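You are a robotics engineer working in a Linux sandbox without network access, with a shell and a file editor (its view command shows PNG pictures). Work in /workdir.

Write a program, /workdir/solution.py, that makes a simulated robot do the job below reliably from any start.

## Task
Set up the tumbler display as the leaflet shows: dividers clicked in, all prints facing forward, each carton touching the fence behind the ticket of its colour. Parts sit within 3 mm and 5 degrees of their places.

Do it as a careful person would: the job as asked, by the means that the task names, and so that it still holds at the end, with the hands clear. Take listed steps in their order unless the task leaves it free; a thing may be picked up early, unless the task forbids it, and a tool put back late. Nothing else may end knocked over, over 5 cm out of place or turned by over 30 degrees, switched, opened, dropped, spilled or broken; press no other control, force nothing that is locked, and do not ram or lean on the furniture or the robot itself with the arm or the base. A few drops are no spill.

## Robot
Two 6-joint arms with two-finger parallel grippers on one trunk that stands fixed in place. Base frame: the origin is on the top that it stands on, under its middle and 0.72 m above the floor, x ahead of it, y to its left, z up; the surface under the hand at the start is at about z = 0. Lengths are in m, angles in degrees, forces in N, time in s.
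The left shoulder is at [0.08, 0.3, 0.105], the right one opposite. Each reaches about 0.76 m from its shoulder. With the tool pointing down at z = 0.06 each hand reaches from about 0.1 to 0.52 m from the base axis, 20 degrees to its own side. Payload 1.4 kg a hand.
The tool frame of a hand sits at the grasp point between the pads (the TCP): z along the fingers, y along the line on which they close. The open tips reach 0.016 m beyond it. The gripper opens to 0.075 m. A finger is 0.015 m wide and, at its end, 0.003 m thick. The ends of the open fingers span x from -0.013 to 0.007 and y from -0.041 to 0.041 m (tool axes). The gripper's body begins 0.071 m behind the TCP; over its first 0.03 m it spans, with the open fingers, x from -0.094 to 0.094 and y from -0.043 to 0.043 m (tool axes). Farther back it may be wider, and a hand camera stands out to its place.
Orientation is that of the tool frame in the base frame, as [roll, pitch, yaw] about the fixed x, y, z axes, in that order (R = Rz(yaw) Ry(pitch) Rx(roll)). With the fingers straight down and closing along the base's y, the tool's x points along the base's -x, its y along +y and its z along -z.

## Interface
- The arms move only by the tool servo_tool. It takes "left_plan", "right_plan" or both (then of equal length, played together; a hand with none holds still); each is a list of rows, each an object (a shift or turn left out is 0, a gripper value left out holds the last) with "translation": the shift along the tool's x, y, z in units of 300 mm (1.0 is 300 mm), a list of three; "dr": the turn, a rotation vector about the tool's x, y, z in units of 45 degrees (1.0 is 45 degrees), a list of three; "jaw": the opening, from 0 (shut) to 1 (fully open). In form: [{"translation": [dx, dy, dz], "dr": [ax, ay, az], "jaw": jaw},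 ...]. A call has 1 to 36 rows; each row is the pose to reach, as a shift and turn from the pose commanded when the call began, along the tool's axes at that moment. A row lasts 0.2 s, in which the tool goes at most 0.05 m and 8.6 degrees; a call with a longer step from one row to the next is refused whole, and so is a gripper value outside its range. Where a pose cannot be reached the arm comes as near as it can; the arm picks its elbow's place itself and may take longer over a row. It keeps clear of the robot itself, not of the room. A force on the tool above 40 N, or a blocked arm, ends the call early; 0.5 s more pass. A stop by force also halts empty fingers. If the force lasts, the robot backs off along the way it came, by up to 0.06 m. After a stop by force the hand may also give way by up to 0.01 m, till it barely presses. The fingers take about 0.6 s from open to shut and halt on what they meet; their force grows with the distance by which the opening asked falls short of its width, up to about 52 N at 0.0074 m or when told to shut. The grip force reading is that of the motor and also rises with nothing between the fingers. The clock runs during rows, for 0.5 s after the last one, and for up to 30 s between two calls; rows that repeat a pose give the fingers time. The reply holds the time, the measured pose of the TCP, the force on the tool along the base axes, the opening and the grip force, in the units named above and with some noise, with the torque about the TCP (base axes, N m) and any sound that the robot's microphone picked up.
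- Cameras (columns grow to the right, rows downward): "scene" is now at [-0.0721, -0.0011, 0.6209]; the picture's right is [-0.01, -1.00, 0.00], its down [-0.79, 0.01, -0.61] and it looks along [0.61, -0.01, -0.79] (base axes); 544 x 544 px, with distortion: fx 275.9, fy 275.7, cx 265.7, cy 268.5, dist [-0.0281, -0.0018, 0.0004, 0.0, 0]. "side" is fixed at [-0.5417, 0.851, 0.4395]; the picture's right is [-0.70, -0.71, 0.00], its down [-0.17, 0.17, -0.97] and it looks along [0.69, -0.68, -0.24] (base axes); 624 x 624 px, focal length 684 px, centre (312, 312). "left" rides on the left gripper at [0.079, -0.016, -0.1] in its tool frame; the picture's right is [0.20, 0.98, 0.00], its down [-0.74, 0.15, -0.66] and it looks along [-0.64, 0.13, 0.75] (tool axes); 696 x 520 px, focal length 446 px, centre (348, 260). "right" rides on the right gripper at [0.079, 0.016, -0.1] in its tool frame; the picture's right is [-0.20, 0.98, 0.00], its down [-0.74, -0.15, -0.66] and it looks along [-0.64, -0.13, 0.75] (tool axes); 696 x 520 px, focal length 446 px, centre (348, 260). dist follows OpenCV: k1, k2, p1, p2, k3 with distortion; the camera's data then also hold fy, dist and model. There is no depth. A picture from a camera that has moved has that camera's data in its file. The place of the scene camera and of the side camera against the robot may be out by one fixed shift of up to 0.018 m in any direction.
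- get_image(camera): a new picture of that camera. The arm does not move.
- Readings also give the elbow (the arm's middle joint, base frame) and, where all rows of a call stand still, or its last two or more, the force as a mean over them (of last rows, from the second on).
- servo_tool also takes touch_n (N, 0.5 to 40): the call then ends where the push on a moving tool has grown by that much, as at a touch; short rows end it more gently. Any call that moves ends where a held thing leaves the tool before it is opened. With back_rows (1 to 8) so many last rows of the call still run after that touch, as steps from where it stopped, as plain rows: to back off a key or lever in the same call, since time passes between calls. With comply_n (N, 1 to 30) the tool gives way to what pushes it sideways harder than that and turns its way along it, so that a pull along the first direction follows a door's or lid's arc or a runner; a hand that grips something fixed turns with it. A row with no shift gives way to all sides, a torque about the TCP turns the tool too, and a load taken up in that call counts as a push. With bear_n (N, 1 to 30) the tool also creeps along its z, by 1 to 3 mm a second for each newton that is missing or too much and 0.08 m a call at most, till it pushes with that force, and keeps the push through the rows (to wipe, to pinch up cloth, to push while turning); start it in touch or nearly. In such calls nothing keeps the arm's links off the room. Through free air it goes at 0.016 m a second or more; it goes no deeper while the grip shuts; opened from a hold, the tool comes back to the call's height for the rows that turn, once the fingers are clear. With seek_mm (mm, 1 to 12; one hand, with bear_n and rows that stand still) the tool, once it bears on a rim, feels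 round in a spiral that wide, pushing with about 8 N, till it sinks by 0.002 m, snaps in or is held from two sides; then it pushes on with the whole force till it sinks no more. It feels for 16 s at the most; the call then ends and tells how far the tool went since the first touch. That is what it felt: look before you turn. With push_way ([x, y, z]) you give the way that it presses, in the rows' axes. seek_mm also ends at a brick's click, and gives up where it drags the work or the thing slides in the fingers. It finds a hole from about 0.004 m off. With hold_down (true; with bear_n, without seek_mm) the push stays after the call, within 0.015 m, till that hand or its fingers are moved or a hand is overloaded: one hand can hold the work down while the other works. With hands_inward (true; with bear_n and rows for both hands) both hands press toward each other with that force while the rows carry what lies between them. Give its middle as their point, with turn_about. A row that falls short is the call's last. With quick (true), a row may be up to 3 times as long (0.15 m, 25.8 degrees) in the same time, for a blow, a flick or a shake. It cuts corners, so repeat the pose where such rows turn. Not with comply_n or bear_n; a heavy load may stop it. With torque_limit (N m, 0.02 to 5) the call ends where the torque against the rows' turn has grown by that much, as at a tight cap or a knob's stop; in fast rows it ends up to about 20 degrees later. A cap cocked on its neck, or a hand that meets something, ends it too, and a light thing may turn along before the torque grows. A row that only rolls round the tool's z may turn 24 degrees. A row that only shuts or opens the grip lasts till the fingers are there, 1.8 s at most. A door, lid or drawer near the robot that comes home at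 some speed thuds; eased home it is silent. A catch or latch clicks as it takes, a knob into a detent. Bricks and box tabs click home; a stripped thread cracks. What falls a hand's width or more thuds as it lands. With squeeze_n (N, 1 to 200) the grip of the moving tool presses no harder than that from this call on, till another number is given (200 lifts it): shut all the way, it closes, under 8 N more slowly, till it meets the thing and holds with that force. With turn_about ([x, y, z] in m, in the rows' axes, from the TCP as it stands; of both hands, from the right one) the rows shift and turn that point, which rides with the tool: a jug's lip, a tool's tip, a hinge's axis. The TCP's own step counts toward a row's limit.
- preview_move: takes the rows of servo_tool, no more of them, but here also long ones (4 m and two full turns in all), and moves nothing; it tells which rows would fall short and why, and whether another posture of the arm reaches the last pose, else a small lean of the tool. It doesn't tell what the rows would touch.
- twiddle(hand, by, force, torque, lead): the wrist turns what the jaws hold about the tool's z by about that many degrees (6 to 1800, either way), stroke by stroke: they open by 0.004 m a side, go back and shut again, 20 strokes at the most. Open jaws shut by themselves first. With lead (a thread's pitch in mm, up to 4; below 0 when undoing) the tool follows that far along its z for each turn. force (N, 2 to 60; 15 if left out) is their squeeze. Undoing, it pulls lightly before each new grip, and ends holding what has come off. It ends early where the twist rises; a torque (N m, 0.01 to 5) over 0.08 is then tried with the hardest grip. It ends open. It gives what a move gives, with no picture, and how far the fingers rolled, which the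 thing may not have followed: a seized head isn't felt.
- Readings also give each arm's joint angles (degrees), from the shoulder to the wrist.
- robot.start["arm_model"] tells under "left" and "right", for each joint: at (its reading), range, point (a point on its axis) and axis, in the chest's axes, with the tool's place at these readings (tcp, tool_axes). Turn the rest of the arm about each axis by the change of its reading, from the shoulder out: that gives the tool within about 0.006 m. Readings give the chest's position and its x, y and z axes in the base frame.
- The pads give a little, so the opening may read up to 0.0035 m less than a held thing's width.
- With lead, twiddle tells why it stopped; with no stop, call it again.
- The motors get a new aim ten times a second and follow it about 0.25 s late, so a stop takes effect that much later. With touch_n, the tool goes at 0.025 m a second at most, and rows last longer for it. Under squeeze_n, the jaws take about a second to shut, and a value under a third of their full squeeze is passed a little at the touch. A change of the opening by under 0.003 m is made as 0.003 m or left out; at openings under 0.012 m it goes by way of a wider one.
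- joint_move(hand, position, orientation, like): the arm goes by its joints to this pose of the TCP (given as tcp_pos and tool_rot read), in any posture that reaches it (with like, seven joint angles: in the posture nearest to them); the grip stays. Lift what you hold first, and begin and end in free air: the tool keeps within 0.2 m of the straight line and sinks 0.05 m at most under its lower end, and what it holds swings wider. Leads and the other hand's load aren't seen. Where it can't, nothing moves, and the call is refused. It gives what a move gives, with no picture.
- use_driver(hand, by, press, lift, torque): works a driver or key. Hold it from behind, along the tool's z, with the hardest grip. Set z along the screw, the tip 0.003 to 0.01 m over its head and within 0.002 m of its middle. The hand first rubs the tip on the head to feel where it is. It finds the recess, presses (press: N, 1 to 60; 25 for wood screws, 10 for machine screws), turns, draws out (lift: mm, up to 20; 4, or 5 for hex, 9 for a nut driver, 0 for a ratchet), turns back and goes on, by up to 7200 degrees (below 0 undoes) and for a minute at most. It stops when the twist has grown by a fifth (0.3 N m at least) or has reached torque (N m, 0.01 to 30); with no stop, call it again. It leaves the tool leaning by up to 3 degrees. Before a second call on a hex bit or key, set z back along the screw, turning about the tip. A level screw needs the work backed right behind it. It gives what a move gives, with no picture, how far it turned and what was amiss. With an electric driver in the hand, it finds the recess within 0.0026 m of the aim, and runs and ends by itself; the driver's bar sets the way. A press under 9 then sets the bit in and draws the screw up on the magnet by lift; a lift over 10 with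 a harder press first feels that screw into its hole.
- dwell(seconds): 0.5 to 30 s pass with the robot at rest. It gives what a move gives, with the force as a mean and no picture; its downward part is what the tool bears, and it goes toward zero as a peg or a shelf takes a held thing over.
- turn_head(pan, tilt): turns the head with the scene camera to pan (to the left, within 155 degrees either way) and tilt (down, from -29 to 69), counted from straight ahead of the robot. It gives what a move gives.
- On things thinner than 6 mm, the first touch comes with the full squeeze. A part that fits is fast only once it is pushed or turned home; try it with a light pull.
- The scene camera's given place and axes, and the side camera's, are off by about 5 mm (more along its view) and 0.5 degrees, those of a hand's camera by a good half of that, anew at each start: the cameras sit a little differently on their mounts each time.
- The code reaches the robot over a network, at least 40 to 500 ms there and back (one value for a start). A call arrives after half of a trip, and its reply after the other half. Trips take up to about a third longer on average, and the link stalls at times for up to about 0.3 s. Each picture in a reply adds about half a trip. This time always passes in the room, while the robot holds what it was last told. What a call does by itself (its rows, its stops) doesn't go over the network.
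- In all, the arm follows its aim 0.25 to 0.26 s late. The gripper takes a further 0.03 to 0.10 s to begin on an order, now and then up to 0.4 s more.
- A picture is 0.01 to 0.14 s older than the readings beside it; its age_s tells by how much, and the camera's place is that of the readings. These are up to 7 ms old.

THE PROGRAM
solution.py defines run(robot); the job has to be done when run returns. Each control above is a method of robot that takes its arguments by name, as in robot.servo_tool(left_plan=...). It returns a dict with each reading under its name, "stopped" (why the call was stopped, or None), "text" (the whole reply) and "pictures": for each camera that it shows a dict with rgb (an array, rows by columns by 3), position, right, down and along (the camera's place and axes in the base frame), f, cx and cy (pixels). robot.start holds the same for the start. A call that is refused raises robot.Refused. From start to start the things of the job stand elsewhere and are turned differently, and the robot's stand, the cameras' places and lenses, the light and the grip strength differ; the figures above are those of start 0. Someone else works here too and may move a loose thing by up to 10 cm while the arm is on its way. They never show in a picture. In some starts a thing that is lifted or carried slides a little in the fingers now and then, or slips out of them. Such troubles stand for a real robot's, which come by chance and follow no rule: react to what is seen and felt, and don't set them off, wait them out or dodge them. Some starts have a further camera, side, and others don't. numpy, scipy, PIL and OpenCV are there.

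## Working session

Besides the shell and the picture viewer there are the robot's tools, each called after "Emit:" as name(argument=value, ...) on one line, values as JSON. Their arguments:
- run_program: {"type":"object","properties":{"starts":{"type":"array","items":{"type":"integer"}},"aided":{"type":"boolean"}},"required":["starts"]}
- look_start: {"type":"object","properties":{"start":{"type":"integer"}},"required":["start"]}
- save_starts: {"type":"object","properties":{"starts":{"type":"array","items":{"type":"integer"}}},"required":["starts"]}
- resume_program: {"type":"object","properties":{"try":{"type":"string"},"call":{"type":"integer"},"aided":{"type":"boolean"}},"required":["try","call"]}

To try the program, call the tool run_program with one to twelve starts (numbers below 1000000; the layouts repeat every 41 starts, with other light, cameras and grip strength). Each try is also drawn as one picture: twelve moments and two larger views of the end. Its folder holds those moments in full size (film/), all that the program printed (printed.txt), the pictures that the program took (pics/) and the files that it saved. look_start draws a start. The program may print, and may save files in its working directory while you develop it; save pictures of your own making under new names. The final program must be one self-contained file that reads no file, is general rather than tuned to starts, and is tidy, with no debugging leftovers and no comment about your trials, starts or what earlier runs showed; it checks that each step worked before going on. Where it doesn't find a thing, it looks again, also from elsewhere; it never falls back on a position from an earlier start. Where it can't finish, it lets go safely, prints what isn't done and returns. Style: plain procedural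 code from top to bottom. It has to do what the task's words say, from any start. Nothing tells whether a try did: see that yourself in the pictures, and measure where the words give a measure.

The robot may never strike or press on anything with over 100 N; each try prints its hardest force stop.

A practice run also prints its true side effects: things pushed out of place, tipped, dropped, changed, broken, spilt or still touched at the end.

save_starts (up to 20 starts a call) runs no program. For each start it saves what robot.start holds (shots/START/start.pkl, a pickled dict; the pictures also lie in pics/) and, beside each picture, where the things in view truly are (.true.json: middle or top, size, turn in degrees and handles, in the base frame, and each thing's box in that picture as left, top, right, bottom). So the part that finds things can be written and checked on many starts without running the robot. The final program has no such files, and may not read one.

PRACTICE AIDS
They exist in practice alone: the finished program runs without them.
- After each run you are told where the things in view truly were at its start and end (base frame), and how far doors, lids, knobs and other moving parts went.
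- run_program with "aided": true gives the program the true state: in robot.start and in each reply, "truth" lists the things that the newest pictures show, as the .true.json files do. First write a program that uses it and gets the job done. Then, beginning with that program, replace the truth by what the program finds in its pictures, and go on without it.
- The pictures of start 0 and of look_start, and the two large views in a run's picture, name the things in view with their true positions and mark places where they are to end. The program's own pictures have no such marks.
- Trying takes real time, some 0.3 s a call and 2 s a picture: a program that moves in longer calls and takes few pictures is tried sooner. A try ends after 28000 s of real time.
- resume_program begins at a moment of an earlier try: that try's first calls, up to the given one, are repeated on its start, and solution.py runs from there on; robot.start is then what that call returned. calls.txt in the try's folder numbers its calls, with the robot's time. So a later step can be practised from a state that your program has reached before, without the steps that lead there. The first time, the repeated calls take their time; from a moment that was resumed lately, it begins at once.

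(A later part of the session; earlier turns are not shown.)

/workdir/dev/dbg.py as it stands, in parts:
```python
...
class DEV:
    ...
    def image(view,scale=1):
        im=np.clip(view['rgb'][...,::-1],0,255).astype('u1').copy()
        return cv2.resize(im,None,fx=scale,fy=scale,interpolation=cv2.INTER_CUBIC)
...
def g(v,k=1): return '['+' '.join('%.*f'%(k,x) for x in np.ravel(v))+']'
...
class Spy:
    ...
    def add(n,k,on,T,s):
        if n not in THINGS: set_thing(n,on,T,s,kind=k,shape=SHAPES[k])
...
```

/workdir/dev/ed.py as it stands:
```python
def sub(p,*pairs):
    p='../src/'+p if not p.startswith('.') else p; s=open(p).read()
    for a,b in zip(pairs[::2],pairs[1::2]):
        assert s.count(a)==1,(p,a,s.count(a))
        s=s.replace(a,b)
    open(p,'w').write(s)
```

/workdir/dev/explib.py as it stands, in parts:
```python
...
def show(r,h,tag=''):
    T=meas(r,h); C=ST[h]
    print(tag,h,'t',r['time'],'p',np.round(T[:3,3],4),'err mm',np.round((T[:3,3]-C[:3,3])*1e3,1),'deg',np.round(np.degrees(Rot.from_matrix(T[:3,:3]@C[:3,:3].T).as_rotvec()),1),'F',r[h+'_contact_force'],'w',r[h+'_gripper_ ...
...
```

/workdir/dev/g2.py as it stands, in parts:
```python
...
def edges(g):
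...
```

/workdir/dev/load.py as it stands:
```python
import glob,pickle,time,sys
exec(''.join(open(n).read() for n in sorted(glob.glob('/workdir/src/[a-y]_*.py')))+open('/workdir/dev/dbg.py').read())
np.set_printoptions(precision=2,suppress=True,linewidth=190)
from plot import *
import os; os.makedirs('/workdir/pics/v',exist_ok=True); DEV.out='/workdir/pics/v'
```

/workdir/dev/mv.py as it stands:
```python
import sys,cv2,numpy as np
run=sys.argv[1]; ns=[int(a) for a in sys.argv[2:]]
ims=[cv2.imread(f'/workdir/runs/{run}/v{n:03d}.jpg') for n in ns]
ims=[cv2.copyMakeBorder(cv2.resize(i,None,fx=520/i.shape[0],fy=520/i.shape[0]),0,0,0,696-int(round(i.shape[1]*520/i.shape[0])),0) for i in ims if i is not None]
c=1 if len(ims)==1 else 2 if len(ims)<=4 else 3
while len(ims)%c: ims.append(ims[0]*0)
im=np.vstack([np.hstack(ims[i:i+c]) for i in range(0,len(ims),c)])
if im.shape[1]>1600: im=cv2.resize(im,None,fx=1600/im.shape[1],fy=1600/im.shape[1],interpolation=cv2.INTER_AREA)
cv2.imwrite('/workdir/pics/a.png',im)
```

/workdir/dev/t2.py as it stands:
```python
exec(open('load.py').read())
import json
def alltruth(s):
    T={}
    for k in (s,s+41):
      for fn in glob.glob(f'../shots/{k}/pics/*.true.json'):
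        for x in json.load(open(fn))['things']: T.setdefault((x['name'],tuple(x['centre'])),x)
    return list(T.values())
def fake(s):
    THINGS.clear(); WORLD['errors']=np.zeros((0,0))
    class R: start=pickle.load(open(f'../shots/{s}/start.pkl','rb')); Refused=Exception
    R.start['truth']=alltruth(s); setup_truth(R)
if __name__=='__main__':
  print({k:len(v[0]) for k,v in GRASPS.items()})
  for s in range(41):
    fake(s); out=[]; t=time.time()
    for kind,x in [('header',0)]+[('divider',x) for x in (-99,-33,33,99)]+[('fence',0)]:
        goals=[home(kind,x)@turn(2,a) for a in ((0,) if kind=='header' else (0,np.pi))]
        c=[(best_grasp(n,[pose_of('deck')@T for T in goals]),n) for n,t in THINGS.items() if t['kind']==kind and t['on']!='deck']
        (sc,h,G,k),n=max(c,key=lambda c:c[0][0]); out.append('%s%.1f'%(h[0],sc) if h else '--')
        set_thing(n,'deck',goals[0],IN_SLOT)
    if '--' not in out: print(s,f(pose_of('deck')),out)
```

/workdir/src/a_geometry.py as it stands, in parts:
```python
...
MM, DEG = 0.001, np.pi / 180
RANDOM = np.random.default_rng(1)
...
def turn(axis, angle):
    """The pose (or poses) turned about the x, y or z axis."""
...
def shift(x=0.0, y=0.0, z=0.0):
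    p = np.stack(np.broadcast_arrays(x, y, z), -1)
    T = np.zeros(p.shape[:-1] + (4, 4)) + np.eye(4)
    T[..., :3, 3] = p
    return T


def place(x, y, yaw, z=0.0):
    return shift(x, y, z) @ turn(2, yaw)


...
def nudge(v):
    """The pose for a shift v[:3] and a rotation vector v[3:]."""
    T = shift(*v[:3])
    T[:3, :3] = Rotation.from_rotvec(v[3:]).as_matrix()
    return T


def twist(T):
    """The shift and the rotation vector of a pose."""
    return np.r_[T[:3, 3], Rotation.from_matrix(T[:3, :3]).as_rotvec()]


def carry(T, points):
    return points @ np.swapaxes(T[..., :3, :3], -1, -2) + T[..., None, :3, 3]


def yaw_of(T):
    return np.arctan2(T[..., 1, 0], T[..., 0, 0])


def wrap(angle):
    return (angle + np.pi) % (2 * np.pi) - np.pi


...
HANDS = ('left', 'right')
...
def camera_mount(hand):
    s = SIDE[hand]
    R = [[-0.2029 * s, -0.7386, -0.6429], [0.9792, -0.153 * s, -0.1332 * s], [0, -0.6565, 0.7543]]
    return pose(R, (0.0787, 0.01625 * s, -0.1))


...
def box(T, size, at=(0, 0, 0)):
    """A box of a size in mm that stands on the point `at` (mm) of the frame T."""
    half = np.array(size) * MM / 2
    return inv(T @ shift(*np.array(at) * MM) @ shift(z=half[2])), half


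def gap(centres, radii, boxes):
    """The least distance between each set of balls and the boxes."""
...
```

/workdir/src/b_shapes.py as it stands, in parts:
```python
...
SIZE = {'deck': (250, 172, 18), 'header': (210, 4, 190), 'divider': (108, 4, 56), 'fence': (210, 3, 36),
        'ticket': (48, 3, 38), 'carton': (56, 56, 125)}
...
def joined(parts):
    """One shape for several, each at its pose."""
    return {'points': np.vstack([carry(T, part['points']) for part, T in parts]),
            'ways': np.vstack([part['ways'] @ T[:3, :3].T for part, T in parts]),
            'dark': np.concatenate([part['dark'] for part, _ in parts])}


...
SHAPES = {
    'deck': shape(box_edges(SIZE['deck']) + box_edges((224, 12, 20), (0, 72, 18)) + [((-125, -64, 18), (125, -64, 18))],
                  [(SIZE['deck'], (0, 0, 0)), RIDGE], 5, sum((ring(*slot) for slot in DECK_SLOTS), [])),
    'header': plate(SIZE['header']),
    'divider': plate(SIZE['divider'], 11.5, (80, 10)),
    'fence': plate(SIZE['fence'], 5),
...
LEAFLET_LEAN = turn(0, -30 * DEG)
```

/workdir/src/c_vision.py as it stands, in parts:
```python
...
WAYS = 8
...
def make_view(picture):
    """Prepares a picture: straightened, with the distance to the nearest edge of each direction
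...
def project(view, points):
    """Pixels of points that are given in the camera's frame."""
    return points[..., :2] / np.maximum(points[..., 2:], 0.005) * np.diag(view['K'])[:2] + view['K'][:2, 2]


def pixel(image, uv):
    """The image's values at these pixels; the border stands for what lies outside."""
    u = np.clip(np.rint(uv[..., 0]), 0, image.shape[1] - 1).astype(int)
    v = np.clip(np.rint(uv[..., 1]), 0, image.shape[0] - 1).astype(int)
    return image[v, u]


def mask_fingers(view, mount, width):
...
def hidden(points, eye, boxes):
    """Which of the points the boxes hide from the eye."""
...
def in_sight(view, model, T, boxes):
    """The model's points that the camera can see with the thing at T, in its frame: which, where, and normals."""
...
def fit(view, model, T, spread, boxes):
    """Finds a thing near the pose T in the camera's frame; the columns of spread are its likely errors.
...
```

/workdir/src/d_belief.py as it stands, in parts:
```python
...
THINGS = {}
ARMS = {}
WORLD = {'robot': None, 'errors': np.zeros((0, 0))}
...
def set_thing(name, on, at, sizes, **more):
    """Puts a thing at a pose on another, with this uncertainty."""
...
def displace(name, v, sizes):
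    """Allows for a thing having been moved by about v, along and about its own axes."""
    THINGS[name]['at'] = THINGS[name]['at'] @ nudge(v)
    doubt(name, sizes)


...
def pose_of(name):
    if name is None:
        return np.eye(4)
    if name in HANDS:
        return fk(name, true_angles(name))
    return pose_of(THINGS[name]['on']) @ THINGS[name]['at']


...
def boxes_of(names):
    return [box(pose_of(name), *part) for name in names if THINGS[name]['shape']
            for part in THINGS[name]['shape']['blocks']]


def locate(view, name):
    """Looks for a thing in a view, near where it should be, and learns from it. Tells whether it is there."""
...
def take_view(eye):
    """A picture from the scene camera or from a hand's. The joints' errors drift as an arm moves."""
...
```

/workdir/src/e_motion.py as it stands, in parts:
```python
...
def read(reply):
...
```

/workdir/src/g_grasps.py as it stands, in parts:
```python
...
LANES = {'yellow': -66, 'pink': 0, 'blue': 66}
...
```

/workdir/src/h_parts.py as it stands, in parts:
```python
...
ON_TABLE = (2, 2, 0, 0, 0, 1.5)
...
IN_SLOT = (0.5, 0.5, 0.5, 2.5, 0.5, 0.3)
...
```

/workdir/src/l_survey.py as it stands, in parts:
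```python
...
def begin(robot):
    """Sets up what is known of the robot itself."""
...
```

```bash
cd /workdir/dev; python3 - <<'EOF'
s=open('../src/l_survey.py').read()
open('../src/f_search.py','w').write('''
# ---------------------------------------------------------------- finding things anywhere on the table

# Ranges of hue (degrees) and of saturation.
PAINTS = {'green': (100, 165, 0.3, 1), 'red': (345, 16, 0.45, 1), 'slate': (185, 275, 0.03, 0.33),
          'yellow': (39, 64, 0.48, 1), 'pink': (310, 358, 0.2, 0.7), 'blue': (192, 225, 0.33, 1),
          'wood': (18, 38, 0.42, 0.85), 'white': (0, 359.9, 0, 0.2)}
# The parts that stand in each rack, with the places of their slots.
RACKS = {'header rack': {'header': shift(z=0.005), 'fence': shift(0, -0.046, 0.005)},
         'divider rack': {f'divider {k + 1}': shift(0, 0.04 * k - 0.06, 0.006) for k in range(4)},
         'ticket rack': {f'ticket {k + 1}': shift(0.062 * (k - 1), 0, 0.005) for k in range(3)}}


def spots(xs, ys, zs):
    return np.array(np.meshgrid(xs, ys, zs)).reshape(3, -1).T * MM


def marks_of(name):
    """Points on a thing with the paints that they may show. The first set is the most telling."""
    if 'carton' in name:
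        return [([name.split()[0]], spots((-22, 0, 22), (-22, 0, 22), [125.2])),
                ([name.split()[0]], np.vstack([spots((-28.2, 28.2), (-22, 22), (10, 40, 70, 100)),
                                               spots((-22, 22), (-28.2, 28.2), (10, 40, 70, 100))]))]
    return {'deck': [(['red'], spots(range(-115, 116, 23), (-82, -68), [18.2])),
                     (['slate'], spots((-115, -66, 0, 66, 115), (-40, -10, 20, 50), [18.2]))],
            'header rack': [(['green'], spots(range(-96, 97, 32), [-2.2], (50, 85, 120, 150, 188))),
                            (['wood'], spots(range(-105, 106, 35), (-58.2, -22), [21.2]))],
            'divider rack': [(['wood'], np.vstack([spots((-50.2, 50.2), range(-70, 71, 20), [10]),
                                                   spots((-30, 0, 30), (-70, -40, 0, 40, 70), [15.7])])),
                             (['white'], spots((-42, 0, 42), (-62.2, -57.8, -22.2, -17.8, 17.8, 22.2, 57.8, 62.2), [55]))],
            'ticket rack': [(list(LANES), spots(np.add.outer((-62, 0, 62), (-19, 0, 19)).ravel(), [-1.7], (20, 39))),
                            (['wood'], spots(range(-90, 91, 20), [-13.2], (4, 12)))],
            'leaflet': [(['white'], carry(LEAFLET_LEAN, spots(range(-200, 201, 50), [-2], range(15, 300, 46))))]}[name]


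def painted(view, paints):
    """Where the picture shows one of these paints."""
    hue, saturation, value = cv2.split(cv2.cvtColor(view['rgb'] / 255, cv2.COLOR_RGB2HSV))
    out = np.zeros(hue.shape, bool)
    for paint in paints:
        first, last, least, most = PAINTS[paint]
        out |= (((hue - first) % 360 <= (last - first) % 360) & (saturation >= least) & (saturation <= most)
                & (value > np.median(value) * (0.7 if paint == 'white' else 0.2)))
    return out


def guesses(view, marks, near, within):
    """Poses on the table, not far from a point, at which the marks fall on their paints; the best first."""
    camera, masks = pose_of(view['camera']), [painted(view, paints) for paints, _ in marks]
    pixels = np.argwhere(masks[0] & (view['free'] > 1))[:, ::-1]
    if not len(pixels):
        return []
    rays = np.c_[pixels, np.ones(len(pixels))][RANDOM.integers(len(pixels), size=40000)] @ inv(view['K']).T @ camera[:3, :3].T
    yaw, points = RANDOM.uniform(-np.pi, np.pi, len(rays)), marks[0][1][RANDOM.integers(len(marks[0][1]), size=len(rays))]
    lengths = (points[:, 2] - camera[2, 3]) / np.minimum(rays[:, 2], -0.01)
    tries = np.c_[(camera[:3, 3] + rays * lengths[:, None] - carry(turn(2, yaw), points[:, None])[:, 0])[:, :2], yaw]
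    kept = tries[norm(tries[:, :2] - near, axis=1) < within]
    for scatter in (0, 1, 0.4) if len(kept) else ():
        tries = np.vstack([kept] + [kept + RANDOM.normal(size=kept.shape) * scatter * (0.01, 0.01, 0.15)] * (scatter > 0))
        tries = np.repeat(tries, 40 if scatter else 1, 0)
        tries += RANDOM.normal(size=tries.shape) * scatter * (0.01, 0.01, 0.15)
        score = 1
        for mask, (_, points) in zip(masks, marks):
            points = carry((inv(camera) @ place(*tries.T)).astype(np.float32), points.astype(np.float32))
            uv = project(view, points)
            score = score * (0.1 + np.where(points[..., 2] < pixel(view['free'], uv), pixel(mask, uv), 0.3).mean(1))
        tries, kept = tries[np.argsort(-score)[:3000]], []
        while len(tries) and len(kept) < 60:
            kept.append(tries[0])
            tries = tries[np.hypot(norm(tries[:, :2] - tries[0, :2], axis=1) / 0.015, wrap(tries[:, 2] - tries[0, 2]) / 0.3) > 1]
        kept = np.array(kept)
    return list(place(*kept.T))


def search(view, name, near=(0.3, 0), within=0.75):
    """Looks for a thing that stands on the table within a distance of a point. Gives its pose, or None."""
    camera, marks, kind = pose_of(view['camera']), marks_of(name), 'carton' if 'carton' in name else name
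    parts = [(SHAPES[kind], LEAFLET_LEAN if name == 'leaflet' else np.eye(4))]
    riders = [part for part, thing in THINGS.items() if thing['on'] == name]
    solids = parts + [(THINGS[part]['shape'], THINGS[part]['at']) for part in riders]
    if name not in THINGS:
        solids += [(SHAPES[part.split()[0]], at) for part, at in RACKS.get(name, {}).items()]
    model, own = joined(solids), [box(at, *part) for solid, at in solids for part in solid['blocks']]
    others = boxes_of([thing for thing in THINGS if thing != name and thing not in riders])
    masks, found = [painted(view, paints) for paints, _ in marks], []

    def rating(T, share=None):
        boxes, seen_as = own + [(to_box @ T, half) for to_box, half in others], inv(camera) @ T
        if share is None:
            k, uv, normals = in_sight(view, model, seen_as, boxes)
            ways = np.rint(np.arctan2(normals[:, 1], normals[:, 0]) * WAYS / np.pi).astype(int) % WAYS
            share = np.maximum(0, 1 - pixel(view['far'].transpose(1, 2, 0), uv)[np.arange(len(k)), ways] / 6).sum() / (len(k) + 10)
        for mask, (_, points) in zip(masks, marks):
            at = carry(seen_as, points)
            uv = project(view, at)
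            seen = (at[:, 2] < pixel(view['free'], uv)) & ~hidden(points, inv(seen_as)[:3, 3], boxes)
            share *= ((pixel(mask, uv[seen]).sum() + 0.3) / (seen.sum() + 1.5)) ** (1 / len(marks))
        return share

    poses = [T for T in guesses(view, marks, near, within) if gap(carry(T, model['points'][::9]), 0, others) > -0.015]
    for T in sorted(poses, key=rating, reverse=True)[:6]:
        spread = np.diag([8 * MM, 8 * MM, 3 * MM, 1 * DEG, 1 * DEG, 7 * DEG])
        z, _, share, seen = fit(view, model, inv(camera) @ T, spread, own + [(to_box @ T, half) for to_box, half in others])
        T = T @ nudge(spread @ z)
        found.append((rating(T, share * seen / (seen + 10)), place(*T[:2, 3], yaw_of(T)) @ parts[0][1]))
    found.sort(key=lambda pair: -pair[0])
    DEV.found = found  #D
    return found[0][1] if found and found[0][0] > 0.35 else None
''')
EOF
cat > p2.py <<'EOF'
exec(open('t2.py').read().split("if __name__")[0])
def case(s):
    fake(s%41); truth={n:pose_of(n) for n in THINGS if THINGS[n]['kind']}
    THINGS.clear(); WORLD['errors']=np.zeros((0,0))
    if s>41: d=pickle.load(open(f'../runs/024_start{s}/survey.pkl','rb'))
    else: d=dict(start=pickle.load(open(f'../shots/{s}/start.pkl','rb'))); d['pic']=d['start']['pictures']['scene']
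    class R:
        start=d['start']
        def get_image(camera): return {'pictures':{camera:d['pic']}}
    begin(R)
    if s>41:
        for h in HANDS: ARMS[h]['q']=d['q'][h]
    return truth
if __name__=='__main__':
  for s in map(int,sys.argv[1:]):
    truth=case(s); v=take_view('scene'); o=[]; t=time.time()
    for n in ['header rack','leaflet','deck','divider rack','yellow carton','pink carton','blue carton','ticket rack']:
        T=search(v,n); k='carton' if 'carton' in n else n
        sc=[x[0] for x in DEV.found]
        if DEV.found:
            B=DEV.found[0][1]; c=[twist(inv(truth[m])@B) for m in truth if m.endswith(k)]
            e=min(c,key=lambda e:norm(e[:3])) if c else np.zeros(6); per={'carton':90,'divider rack':180}.get(k,360)
            bad=norm(e[:3])>.02 or abs((norm(e[3:])/DEG+per/2)%per-per/2)>8
            sec=max([x[0] for x in DEV.found if norm(x[1][:3,3]-B[:3,3])>.03],default=0)
            o.append('%s %.2f/%.2f%s'%(n[:3],sc[0],sec,'!%d'%(norm(e[:3])/MM) if bad else ''))
        else: o.append(n[:3]+' none')
        if T is not None:
            set_thing(n,None,T,(8,8,.1,.02,.02,4),kind=k,shape=SHAPES[k])
            for p,at in RACKS.get(n,{}).items(): set_thing(p,n,at,IN_SLOT,kind=p.split()[0],shape=SHAPES[p.split()[0]])
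            DEV.quiet=True
            if not locate(v,n): o[-1]+='?'
    print(s,' '.join(o),'%.0fs'%(time.time()-t),flush=True)
EOF
python3 p2.py 44 45 46 47 48 49 50 51 52 53 54 55
```

```text
44 hea 0.73/0.00 lea 0.37/0.35!587? dec 0.80/0.00 div 0.09/0.09!708 yel 0.44/0.00 pin 0.66/0.00 blu 0.61/0.00 tic 0.35/0.06!27 7s
45 hea 0.59/0.00!21 lea 0.32/0.28!558 dec 0.75/0.00!21 div 0.23/0.11!22 yel 0.60/0.00 pin 0.61/0.00!22 blu 0.66/0.00!20 tic 0.16/0.11!198 6s
46 hea 0.61/0.00 lea 0.57/0.44!948? dec 0.80/0.00!20 div 0.57/0.35 yel 0.70/0.00!21 pin 0.67/0.00!22 blu 0.72/0.00!22 tic 0.70/0.41!23 6s
47 hea 0.73/0.00 lea 0.20/0.17 dec 0.78/0.00 div 0.11/0.09!726 yel 0.40/0.00 pin 0.66/0.00 blu 0.68/0.00 tic 0.09/0.08!90 4s
48 hea 0.61/0.00!20 lea 0.19/0.15!551 dec 0.83/0.00 div 0.58/0.09 yel 0.72/0.00!22 pin 0.75/0.00!21 blu 0.60/0.00!22 tic 0.61/0.28!20 5s
49 hea 0.63/0.00 lea 0.20/0.20!506 dec 0.77/0.00 div 0.61/0.12 yel 0.57/0.00 pin 0.66/0.00 blu 0.65/0.00 tic 0.51/0.25 5s
50 hea 0.73/0.00 lea 0.31/0.30!217 dec 0.74/0.00 div 0.59/0.10 yel 0.49/0.00 pin 0.57/0.00 blu 0.54/0.00 tic 0.42/0.34 8s
51 hea 0.78/0.00 lea 0.44/0.41!896? dec 0.78/0.00 div 0.69/0.41 yel 0.58/0.00 pin 0.70/0.00 blu 0.51/0.00 tic 0.54/0.26 6s
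52 hea 0.69/0.00 lea 0.28/0.28 dec 0.74/0.00 div 0.64/0.18 yel 0.83/0.00 pin 0.39/0.00 blu 0.62/0.00 tic 0.60/0.35 7s
53 hea 0.67/0.00 lea 0.21/0.18!524 dec 0.66/0.00 div 0.11/0.11!619 yel 0.83/0.00 pin 0.61/0.00 blu 0.40/0.00 tic 0.50/0.28 5s
54 hea 0.61/0.00!24 lea 0.30/0.27!472 dec 0.73/0.00!22 div 0.44/0.20!20 yel 0.29/0.00 pin 0.66/0.00!22 blu 0.77/0.00!22 tic 0.47/0.22!21 6s
55 hea 0.70/0.00!21 lea 0.33/0.29!889 dec 0.63/0.25!22 div 0.51/0.16 yel 0.64/0.00!23 pin 0.79/0.00!26 blu 0.74/0.00!22 tic 0.21/0.18!23 7s
```

```bash
cd /workdir/dev; cat > p3.py <<'EOF'
exec(open('p2.py').read().split("if __name__=='__main__':\n  for s in map")[0])
COL=dict(green=(0,160,0),red=(0,0,255),slate=(160,120,90),yellow=(0,255,255),pink=(200,120,255),blue=(255,120,0),wood=(20,80,140),white=(255,255,255))
ims=[]
for s in map(int,sys.argv[1:]):
    case(s); v=take_view('scene'); im=DEV.image(v); L=im*0
    for p in ['white']+[p for p in PAINTS if p!='white']: L[painted(v,[p])]=COL[p]
    L[v['free']<1]//=3
    ims.append(np.vstack([im[80:420],L[80:420]]))
cv2.imwrite('../pics/a.png',np.hstack(ims))
EOF
python3 p3.py 44 48 53
```

```text
(no output)
```

View /workdir/pics/a.png

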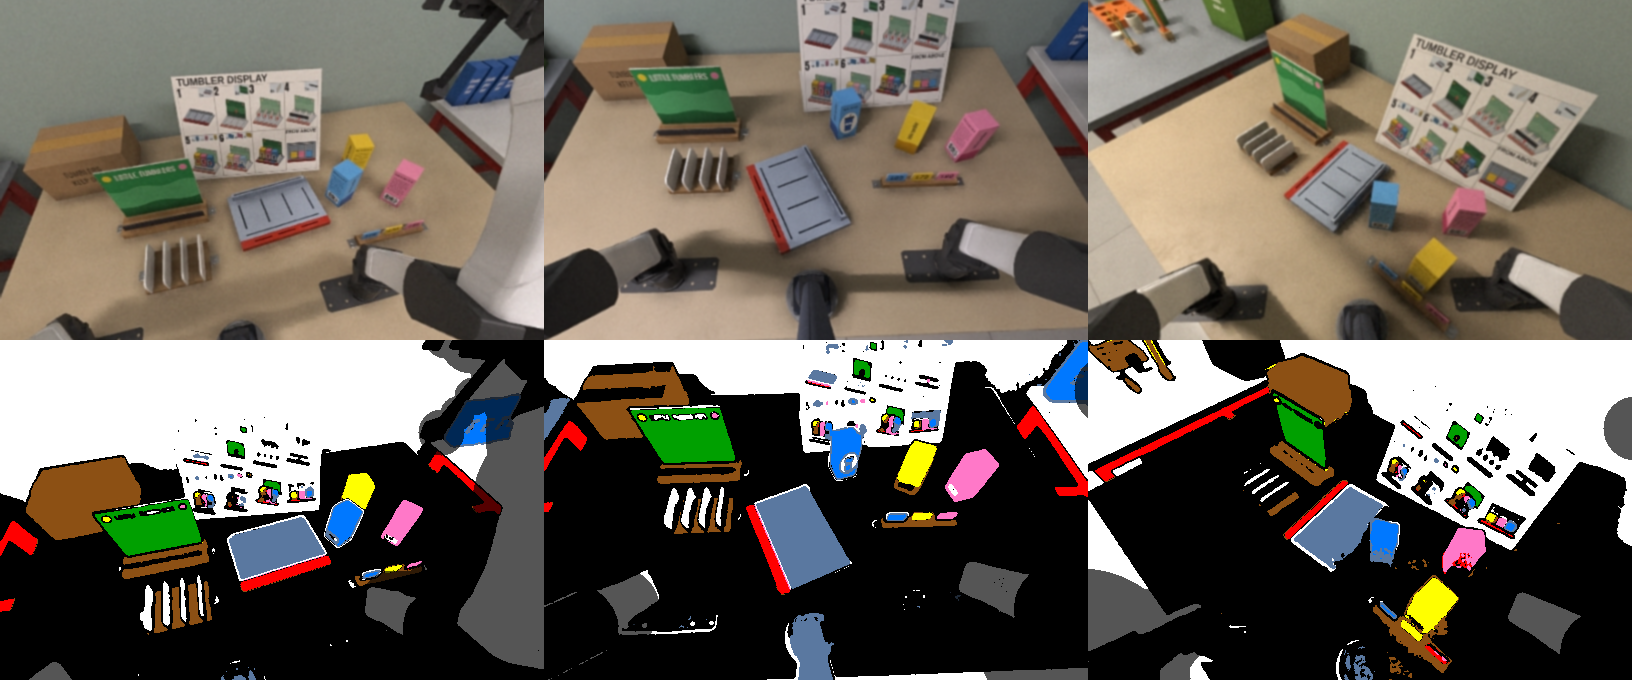

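```bash
cd /workdir/dev; python3 - <<'EOF'
s=open('../src/f_search.py').read()
a=s.index('def guesses'); b=s.index('def search')
s=s[:a]+'''def edge_match(view, uv, normals, reach):
    """From 1 for points on an edge of their direction in the picture to 0 for those a reach away."""
    ways = np.rint(np.arctan2(normals[..., 1], normals[..., 0]) * WAYS / np.pi).astype(int) % WAYS
    far = pixel(view['far'].transpose(1, 2, 0), uv)
    return np.maximum(0, 1 - np.take_along_axis(far, ways[..., None], -1)[..., 0] / reach)


def guesses(view, model, marks, near, within):
    """Poses on the table, not far from a point, at which the marks fall on their paints and the model on edges."""
    camera, masks = pose_of(view['camera']), [painted(view, paints) for paints, _ in marks]
    pixels = np.argwhere(masks[0] & (view['free'] > 1))[:, ::-1]
    pixels = pixels[RANDOM.integers(len(pixels), size=100000)] if len(pixels) else pixels
    rays = np.c_[pixels, np.ones(len(pixels))] @ inv(view['K']).T @ camera[:3, :3].T
    yaw, points = RANDOM.uniform(-np.pi, np.pi, len(rays)), marks[0][1][RANDOM.integers(len(marks[0][1]), size=len(rays))]
    lengths = (points[:, 2] - camera[2, 3]) / np.minimum(rays[:, 2], -0.01)
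    tries = np.c_[(camera[:3, 3] + rays * lengths[:, None] - carry(turn(2, yaw), points[:, None])[:, 0])[:, :2], yaw]
    tries = tries[norm(tries[:, :2] - near, axis=1) < within][:20000]
    some = RANDOM.permutation(np.flatnonzero(model['points'][:, 2] > 0.003))[:60]
    ends = np.array([model['points'][some], model['points'][some] + model['ways'][some] * 2 * MM], np.float32)
    for reach in (12, 8, 5) if len(tries) else ():
        if reach < 12:
            tries = np.vstack([tries, np.repeat(tries, 60, 0) + RANDOM.normal(size=(60 * len(tries), 3)) * reach * (MM, MM, DEG)])
        poses = (inv(camera) @ place(*tries.T)).astype(np.float32)
        uv, ahead = (project(view, carry(poses, points)) for points in ends)
        score = 0.1 + edge_match(view, uv, (ahead - uv)[..., ::-1] * (1, -1), reach).mean(1)
        for mask, (_, points) in zip(masks, marks):
            points = carry(poses, points.astype(np.float32))
            uv = project(view, points)
            score *= (0.05 + np.where(points[..., 2] < pixel(view['free'], uv), pixel(mask, uv), 0.3).mean(1)) ** 0.7
        rest, tries = tries[np.argsort(-score)[:3000]], []
        while len(rest) and len(tries) < 60:
            tries.append(rest[0])
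            rest = rest[np.hypot(norm(rest[:, :2] - rest[0, :2], axis=1) / 0.015, wrap(rest[:, 2] - rest[0, 2]) / 0.3) > 1]
        tries = np.array(tries)
    return place(*tries.T)


'''+s[b:]
open('../src/f_search.py','w').write(s)
from ed import sub
sub('f_search.py','''            ways = np.rint(np.arctan2(normals[:, 1], normals[:, 0]) * WAYS / np.pi).astype(int) % WAYS
            share = np.maximum(0, 1 - pixel(view['far'].transpose(1, 2, 0), uv)[np.arange(len(k)), ways] / 6).sum() / (len(k) + 10)
''','''            share = edge_match(view, uv, normals, 6).sum() / (len(k) + 10)
''','guesses(view, marks, near, within) if','guesses(view, model, marks, near, within) if',
''''white': (0, 359.9, 0, 0.2)}''',''''table': (15, 55, 0.17, 0.5), 'white': (0, 359.9, 0, 0.2)}''',
'''(-62.2, -57.8, -22.2, -17.8, 17.8, 22.2, 57.8, 62.2), [55]))],''','''(-60, -20, 20, 60), [62.2])),
                             (['table'], np.vstack([spots((-75, 75), (-60, 0, 60), [1]), spots((-30, 30), (-105, 105), [1])]))],''',
'''range(15, 300, 46))))]}[name]''','''range(15, 300, 46)))),
                        (['table'], np.vstack([spots(range(-200, 201, 40), [-20], [1]), spots((-230, 230), (0, 20), [1])]))]}[name]''',
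'''(value > np.median(value) * (0.7 if paint == 'white' else 0.2))''','''(value > np.median(value) * (0.6 if paint == 'white' else 0.2))''')
sub('./p2.py','norm(e[:3])>.02','norm(e[:3])>.035')
EOF
python3 p2.py 44 45 46 47 48 49 50 51 52 53 54 55
```

```text
44 hea 0.73/0.00 lea 0.81/0.00 dec 0.80/0.00 div 0.65/0.41 yel 0.44/0.00 pin 0.66/0.00 blu 0.57/0.00 tic 0.28/0.23 10s
45 hea 0.60/0.00 lea 0.84/0.56 dec 0.75/0.35 div 0.36/0.20 yel 0.60/0.00 pin 0.60/0.00 blu 0.66/0.00 tic 0.12/0.04!26 10s
46 hea 0.61/0.00 lea 0.66/0.00 dec 0.80/0.00 div 0.60/0.40 yel 0.70/0.00 pin 0.66/0.00 blu 0.74/0.00 tic 0.68/0.38 8s
47 hea 0.73/0.00 lea 0.83/0.00 dec 0.78/0.00 div 0.59/0.19 yel 0.40/0.00 pin 0.66/0.00 blu 0.69/0.00 tic 0.20/0.13!177 9s
48 hea 0.61/0.00 lea 0.61/0.39 dec 0.84/0.37 div 0.63/0.40 yel 0.72/0.00 pin 0.74/0.00 blu 0.60/0.00 tic 0.61/0.31 9s
49 hea 0.63/0.00 lea 0.67/0.36 dec 0.77/0.42 div 0.64/0.41 yel 0.57/0.00 pin 0.63/0.00 blu 0.59/0.00 tic 0.52/0.25 9s
50 hea 0.73/0.00 lea 0.61/0.37 dec 0.75/0.32 div 0.56/0.37 yel 0.49/0.00 pin 0.57/0.00 blu 0.54/0.00 tic 0.42/0.34 9s
51 hea 0.78/0.00 lea 0.71/0.00 dec 0.78/0.00 div 0.68/0.38 yel 0.58/0.00 pin 0.70/0.00 blu 0.51/0.00 tic 0.53/0.26 8s
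52 hea 0.69/0.00 lea 0.80/0.00 dec 0.75/0.00 div 0.66/0.00 yel 0.82/0.00 pin 0.39/0.00 blu 0.63/0.00 tic 0.59/0.29 9s
53 hea 0.68/0.00 lea 0.71/0.00 dec 0.64/0.31 div 0.35/0.00 yel 0.83/0.00 pin 0.61/0.00 blu 0.40/0.00 tic 0.49/0.28 9s
54 hea 0.61/0.00 lea 0.82/0.00 dec 0.73/0.00 div 0.49/0.32 yel 0.30/0.00!24 pin 0.66/0.00 blu 0.77/0.00 tic 0.48/0.22 8s
55 hea 0.68/0.00 lea 0.71/0.00 dec 0.66/0.27 div 0.55/0.34 yel 0.64/0.00 pin 0.79/0.00 blu 0.74/0.00 tic 0.21/0.10 8s
```

```bash
cd /workdir; grep -n "ticket\|carton" runs/023_start0/out.txt | grep " ok " | awk '{print $2,$3,$4,$5,$7}' | tr '\n' ';' | cut -c1-2500
```

```text
v3 scene ticket rack 0.79/384;v3 scene yellow carton 0.85/231;v3 scene pink carton 0.94/231;v3 scene blue carton 0.99/176;v5 right ticket rack 0.60/397;v182 right yellow carton 0.95/114;v183 right yellow carton 0.95/112;v184 right yellow carton 0.96/73;v185 right yellow carton 0.94/73;v186 scene yellow carton 0.68/129;v187 right yellow carton 0.92/114;v188 left yellow carton 0.95/115;v189 left yellow carton 0.89/123;v190 left yellow carton 0.91/75;v193 right yellow carton 0.85/183;v194 left yellow carton 0.98/75;v197 right yellow carton 0.87/188;v198 left yellow carton 0.98/75;v200 left yellow carton 0.93/75;v201 right yellow carton 0.86/125;v204 right yellow carton 0.87/135;v205 left yellow carton 0.95/74;v207 left yellow carton 0.92/121;v208 right yellow carton 0.89/179;v209 right pink carton 0.96/107;v210 right pink carton 0.95/110;v211 right pink carton 0.97/69;v212 right pink carton 0.95/68;v213 scene pink carton 0.93/93;v214 right pink carton 0.95/111;v215 right pink carton 0.95/116;v216 right pink carton 0.95/114;v217 right pink carton 0.98/72;v218 right pink carton 0.95/71;v219 scene pink carton 0.92/148;v220 right pink carton 0.98/114;v221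 right pink carton 0.91/114;v222 right pink carton 0.96/113;v223 right pink carton 0.95/72;v226 left pink carton 0.90/154;v227 right pink carton 0.93/72;v230 left pink carton 0.92/147;v231 right pink carton 0.95/72;v233 right pink carton 0.97/70;v234 left pink carton 0.94/95;v236 right pink carton 0.96/68;v237 left pink carton 0.94/86;v239 right pink carton 0.93/117;v240 left pink carton 0.90/123;v241 right blue carton 0.94/109;v242 right blue carton 0.89/117;v243 right blue carton 0.96/68;v244 right blue carton 0.99/68;v245 scene blue carton 0.83/100;v246 right blue carton 0.98/111;v247 right blue carton 0.96/111;v248 right blue carton 0.96/119;v249 right blue carton 0.97/72;v252 left blue carton 0.87/181;v253 right blue carton 0.95/72;v256 left blue carton 0.90/183;v257 right blue carton 0.95/72;v260 left blue carton 0.87/134;v261 right blue carton 0.98/70;v264 left blue carton 0.82/139;v265 right blue carton 0.97/68;v267 right blue carton 0.89/115;v268 left blue carton 0.85/174;v269 right ticket rack 0.68/227;v269 right yellow ticket 0.75/71;v270 right ticket rack 0.71/202;v270 right yellow ticket 0.81/61;v271 right yellow ticket 0.90/46;v273 right yellow ticket 0.94/45;v276 right yellow ticket 0.95/45;v279 right yellow ticket 0.94/34;v282 right yellow ticket 0.93/26;v285 right yellow ticket 0.85/45;v288 right
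```

```bash
cd /workdir/dev; python3 mv.py 023_start0 5 182 209 241 269 268
```

```text
(no output)
```

View /workdir/pics/a.png

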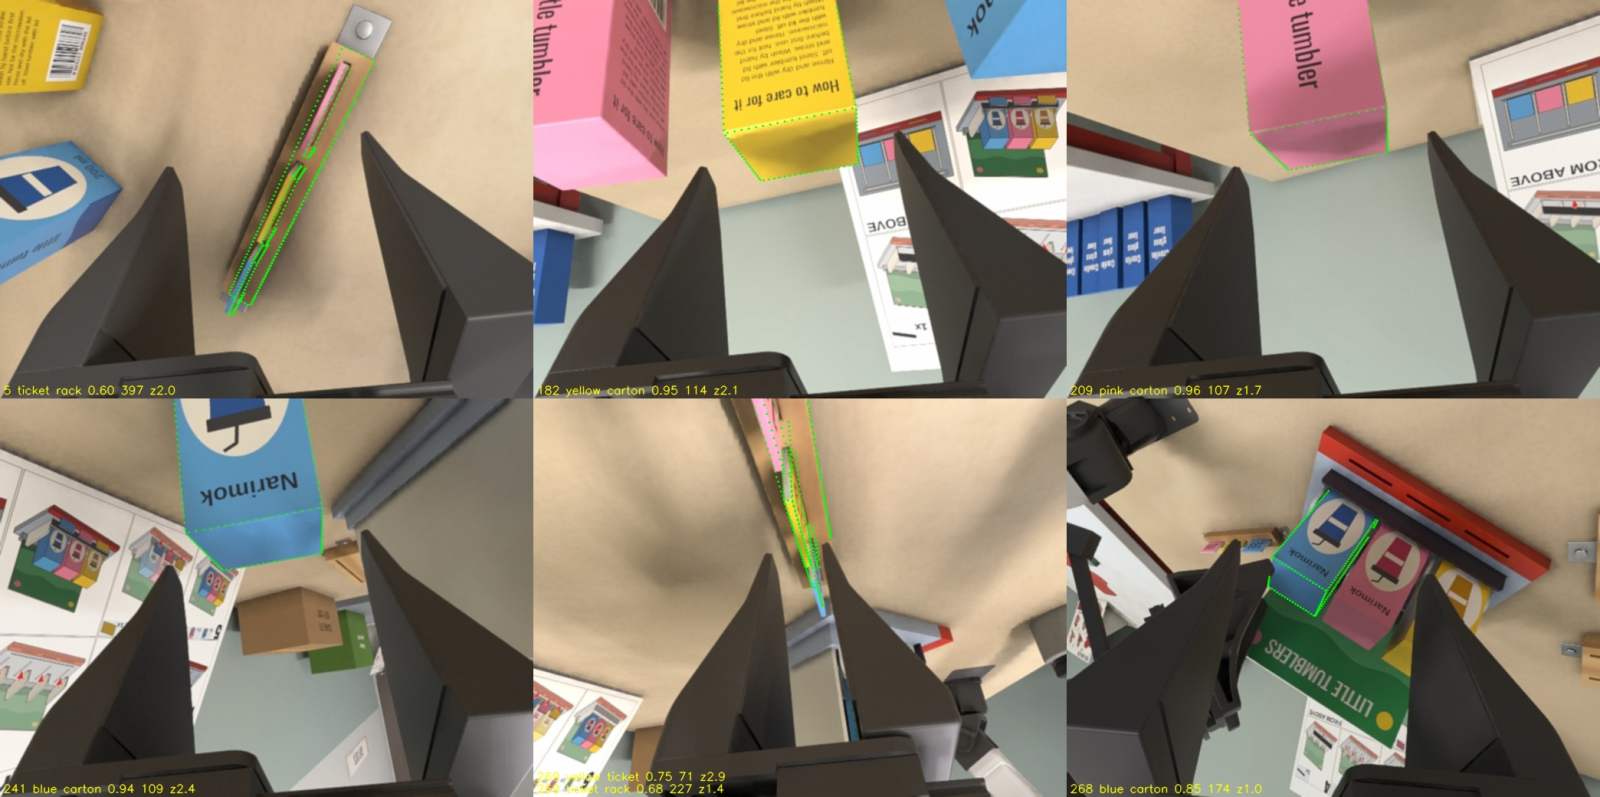

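```bash
cd /workdir/dev; cat > p4.py <<'EOF'
exec(open('p2.py').read().split("if __name__=='__main__':\n  for s in map")[0])
DEV.quiet=True
rows={0:[],1:[],2:[],3:[]}
for s in range(41):
    truth=case(s); d=WORLD['robot'].start
    for eye in ('right',):
        v=make_view(d['pictures'][eye]); v['camera']=eye+' camera'; mask_fingers(v,camera_mount(eye),.075)
        for c in LANES:
            n=c+' carton'; T=search(v,n)
            if T is None or DEV.found[0][0]<.5: continue
            m=min([m for m in truth if 'carton' in m],key=lambda m:norm(truth[m][:2,3]-T[:2,3]))
            k=round(wrap(yaw_of(truth[m])-yaw_of(T))/(np.pi/2)); T=T@turn(2,k*np.pi/2)
            set_thing(n,None,T,(5,5,.1,.02,.02,3),kind='carton',shape=SHAPES['carton'])
            if not locate(v,n): continue
            for face in range(4):
                F=inv(pose_of(v['camera']))@pose_of(n)@turn(2,face*np.pi/2)
                e=inv(F)[:3,3]-(0,-.028,.06)
                if -e[1]/norm(e)<.35: continue
                x,z=np.meshgrid(np.arange(-28,28,.5),np.arange(125,0,-.5)); uv=project(v,carry(F,np.stack([x,0*x-28,z],-1).reshape(-1,3)*MM))
                if (pixel(v['free'],uv)>1).mean()>.85: rows[face].append(pixel(v['rgb'],uv).reshape(250,112,3))
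    if min(len(rows[0]),len(rows[2]))>=4: break
print(s,{k:len(v) for k,v in rows.items()})
im=np.hstack([i for k in rows for i in rows[k][:4 if k%2==0 else 2]])[...,::-1].astype('u1').copy()
for z in range(0,125,10): cv2.putText(im,str(z),(0,250-2*z),0,.3,(0,0,255)); im[249-2*z,::8]=(0,0,255)
cv2.imwrite('../pics/a.png',im)
EOF
timeout 500 python3 p4.py
```

```text
40 {0: 1, 1: 3, 2: 16, 3: 3}
```

View /workdir/pics/a.png

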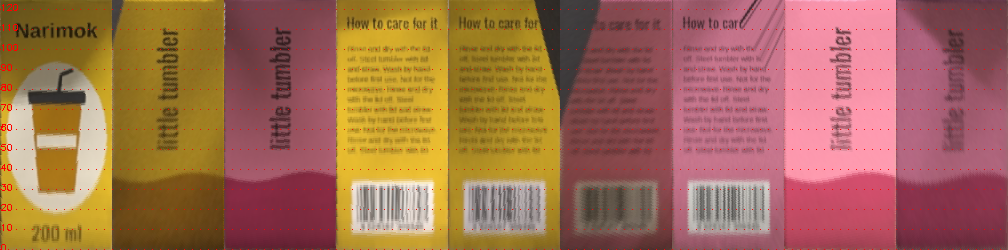

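```bash
cd /workdir/dev
cat >> ../src/f_search.py <<'EOF'


def shown(view, points):
    """The pixels of those of these points (base frame) that the camera sees."""
    camera = pose_of(view['camera'])
    at = carry(inv(camera), points)
    uv = project(view, at)
    return uv[(at[:, 2] > 0.02) & (at[:, 2] < pixel(view['free'], uv)) & ~hidden(points, camera[:3, 3], boxes_of(THINGS))]


def read_print(view, name):
    """Adds what a view shows of a carton or a ticket to the votes for which of its four sides is the front.
    A carton has a pale oval in front and a bar code at the back; a ticket has a dark price in front, and a colour."""
    thing = THINGS[name]
    for side in range(0, 4, 1 if thing['kind'] == 'carton' else 2):
        face = pose_of(name) @ turn(2, side * 90 * DEG) @ shift(y=-(SIZE[thing['kind']][1] / 2 + 0.2) * MM)
        eye = (inv(face) @ pose_of(view['camera']))[:3, 3]
        if -eye[1] < 0.25 * norm(eye):
            continue
        if thing['kind'] == 'ticket':
            uv = shown(view, carry(face, spots(range(-18, 19, 2), [0], range(17, 34, 2))))
            if len(uv) > 100:
                thing['paints'] += [pixel(painted(view, [paint]), uv).mean() for paint in LANES]
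                dark, light = np.percentile(pixel(view['rgb'], uv).sum(1), (8, 75))
                thing['votes'][side] += (0.8 - dark / light) * (np.ptp(uv, axis=0).min() > 14)
            continue
        tints = [np.log(pixel(view['rgb'], shown(view, carry(face, spots(xs, [0], zs)))) + 8) for xs, zs in
                 (((-20, -14, 14, 20), (96, 101, 118)), ((-18, 18), (45, 52, 59, 66)), ((-15, -5, 5, 15), (13, 17)))]
        plain, oval, bars = (tint - tint.mean(1, keepdims=True) for tint in tints)
        for front, patch in ((side, oval), ((side + 2) % 4, bars)):
            if len(plain) > 2 and len(patch) > 2:
                paint = np.median(plain, 0)
                thing['votes'][front] += (np.clip(1 - patch @ paint / (paint @ paint), 0, 0.8).mean() - 0.3) * len(patch) / 8


def face_front(name):
    """Turns a carton's or a ticket's frame to its front, as the votes stand. Tells whether they are clear."""
    thing = THINGS[name]
    front = thing['votes'].argmax()
    if front:
        displace(name, (0, 0, 0, 0, 0, front * 90 * DEG), ON_TABLE if thing['kind'] == 'carton' else IN_SLOT)
        thing['votes'] = np.roll(thing['votes'], -front)
    return thing['votes'][0] > thing['votes'][1:].max() + 0.3
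EOF
cat > p5.py <<'EOF'
exec(open('p2.py').read().split("if __name__=='__main__':\n  for s in map")[0])
DEV.quiet=True
for s in map(int,sys.argv[1:]):
    truth=case(s); v=take_view('scene'); o=[]
    for n in ['header rack','deck','yellow carton','pink carton','blue carton','ticket rack']:
        T=search(v,n); k='carton' if 'carton' in n else n
        if T is None: o.append(n[:3]+' none'); continue
        set_thing(n,None,T,(8,8,.1,.02,.02,4),kind=k,shape=SHAPES[k],votes=np.zeros(4))
        for p,at in RACKS.get(n,{}).items(): set_thing(p,n,at,IN_SLOT,kind=p.split()[0],shape=SHAPES[p.split()[0]],votes=np.zeros(4),paints=np.zeros(3))
        locate(v,n)
    for n in THINGS:
        if 'carton' in n:
            read_print(v,n); sure=face_front(n); m=min([m for m in truth if 'carton' in m],key=lambda m:norm(truth[m][:2,3]-pose_of(n)[:2,3]))
            e=wrap(yaw_of(truth[m])-yaw_of(pose_of(n)))/DEG; o.append('%s %s %s%s'%(n[0],g(THINGS[n]['votes']),'' if sure else '?','' if abs(e)<20 else 'BAD%d'%e))
        if THINGS[n]['kind']=='ticket': read_print(v,n); o.append(g(THINGS[n]['paints']))
    print(s,' '.join(o))
EOF
python3 p5.py 44 45 46 47 48 49 50 51 52 53 54 55
```

```text
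44 y [0.0 0.0 -0.0 -0.1] ?BAD91 p [0.3 0.0 -0.3 0.0]  b [0.5 0.1 -0.2 -0.2]  [0.0 0.0 0.5] [0.0 0.0 0.0] [0.0 0.6 0.0]
45 tic none y [0.5 -0.3 -0.2 0.0]  p [0.2 0.0 -0.1 0.0] ? b [0.0 -0.3 0.0 -0.3] ?BAD179
46 y [0.5 0.0 -0.2 0.0]  p [0.3 0.0 -0.3 0.0] ? b [0.5 -0.3 -0.2 -0.3]  [0.0 0.0 1.0] [1.0 0.0 0.0] [0.0 1.0 0.0]
47 tic none y [0.0 0.0 0.0 0.0] ?BAD88 p [0.4 -0.1 -0.2 0.0]  b [0.5 -0.3 -0.2 -0.3] 
48 y [0.0 -0.3 0.0 -0.3] ? p [0.4 -0.3 -0.3 -0.3]  b [0.5 -0.1 -0.1 -0.2]  [0.0 0.0 1.0] [1.0 0.0 0.0] [0.0 1.0 0.0]
49 y [0.4 0.0 -0.2 0.0]  p [0.0 -0.3 0.0 -0.3] ? b [0.5 0.0 -0.3 0.0]  [0.0 0.0 0.9] [1.0 0.0 0.0] [0.0 1.0 0.0]
50 y [0.4 0.0 -0.2 0.0]  p [0.0 -0.3 0.0 -0.3] ?BAD-179 b [0.5 0.0 -0.3 0.0]  [0.0 0.0 0.8] [0.9 0.0 0.0] [0.0 0.9 0.0]
51 y [0.3 0.0 -0.1 0.0]  p [0.3 -0.3 -0.3 -0.3]  b [0.5 0.0 -0.3 0.0]  [0.0 0.0 1.0] [1.0 0.0 0.0] [0.0 1.0 0.0]
52 y [0.5 0.0 -0.3 0.0]  p [0.2 0.0 -0.1 0.0] ? b [0.5 -0.3 -0.0 -0.2]  [0.0 0.0 1.0] [1.0 0.0 0.0] [0.0 1.0 0.0]
53 y [0.4 0.0 -0.1 0.0]  p [0.2 0.0 -0.3 0.0] ? b [0.5 0.0 -0.1 0.0]  [0.0 0.0 0.4] [1.0 0.0 0.0] [0.0 0.2 0.0]
54 yel none p [0.1 -0.3 -0.3 -0.3]  b [0.4 -0.3 -0.2 -0.1]  [0.0 0.0 1.0] [1.0 0.0 0.0] [0.0 1.0 0.0]
55 tic none y [0.5 -0.2 -0.2 -0.3]  p [0.4 -0.3 -0.3 -0.3]  b [0.5 -0.2 -0.2 -0.2] 
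```

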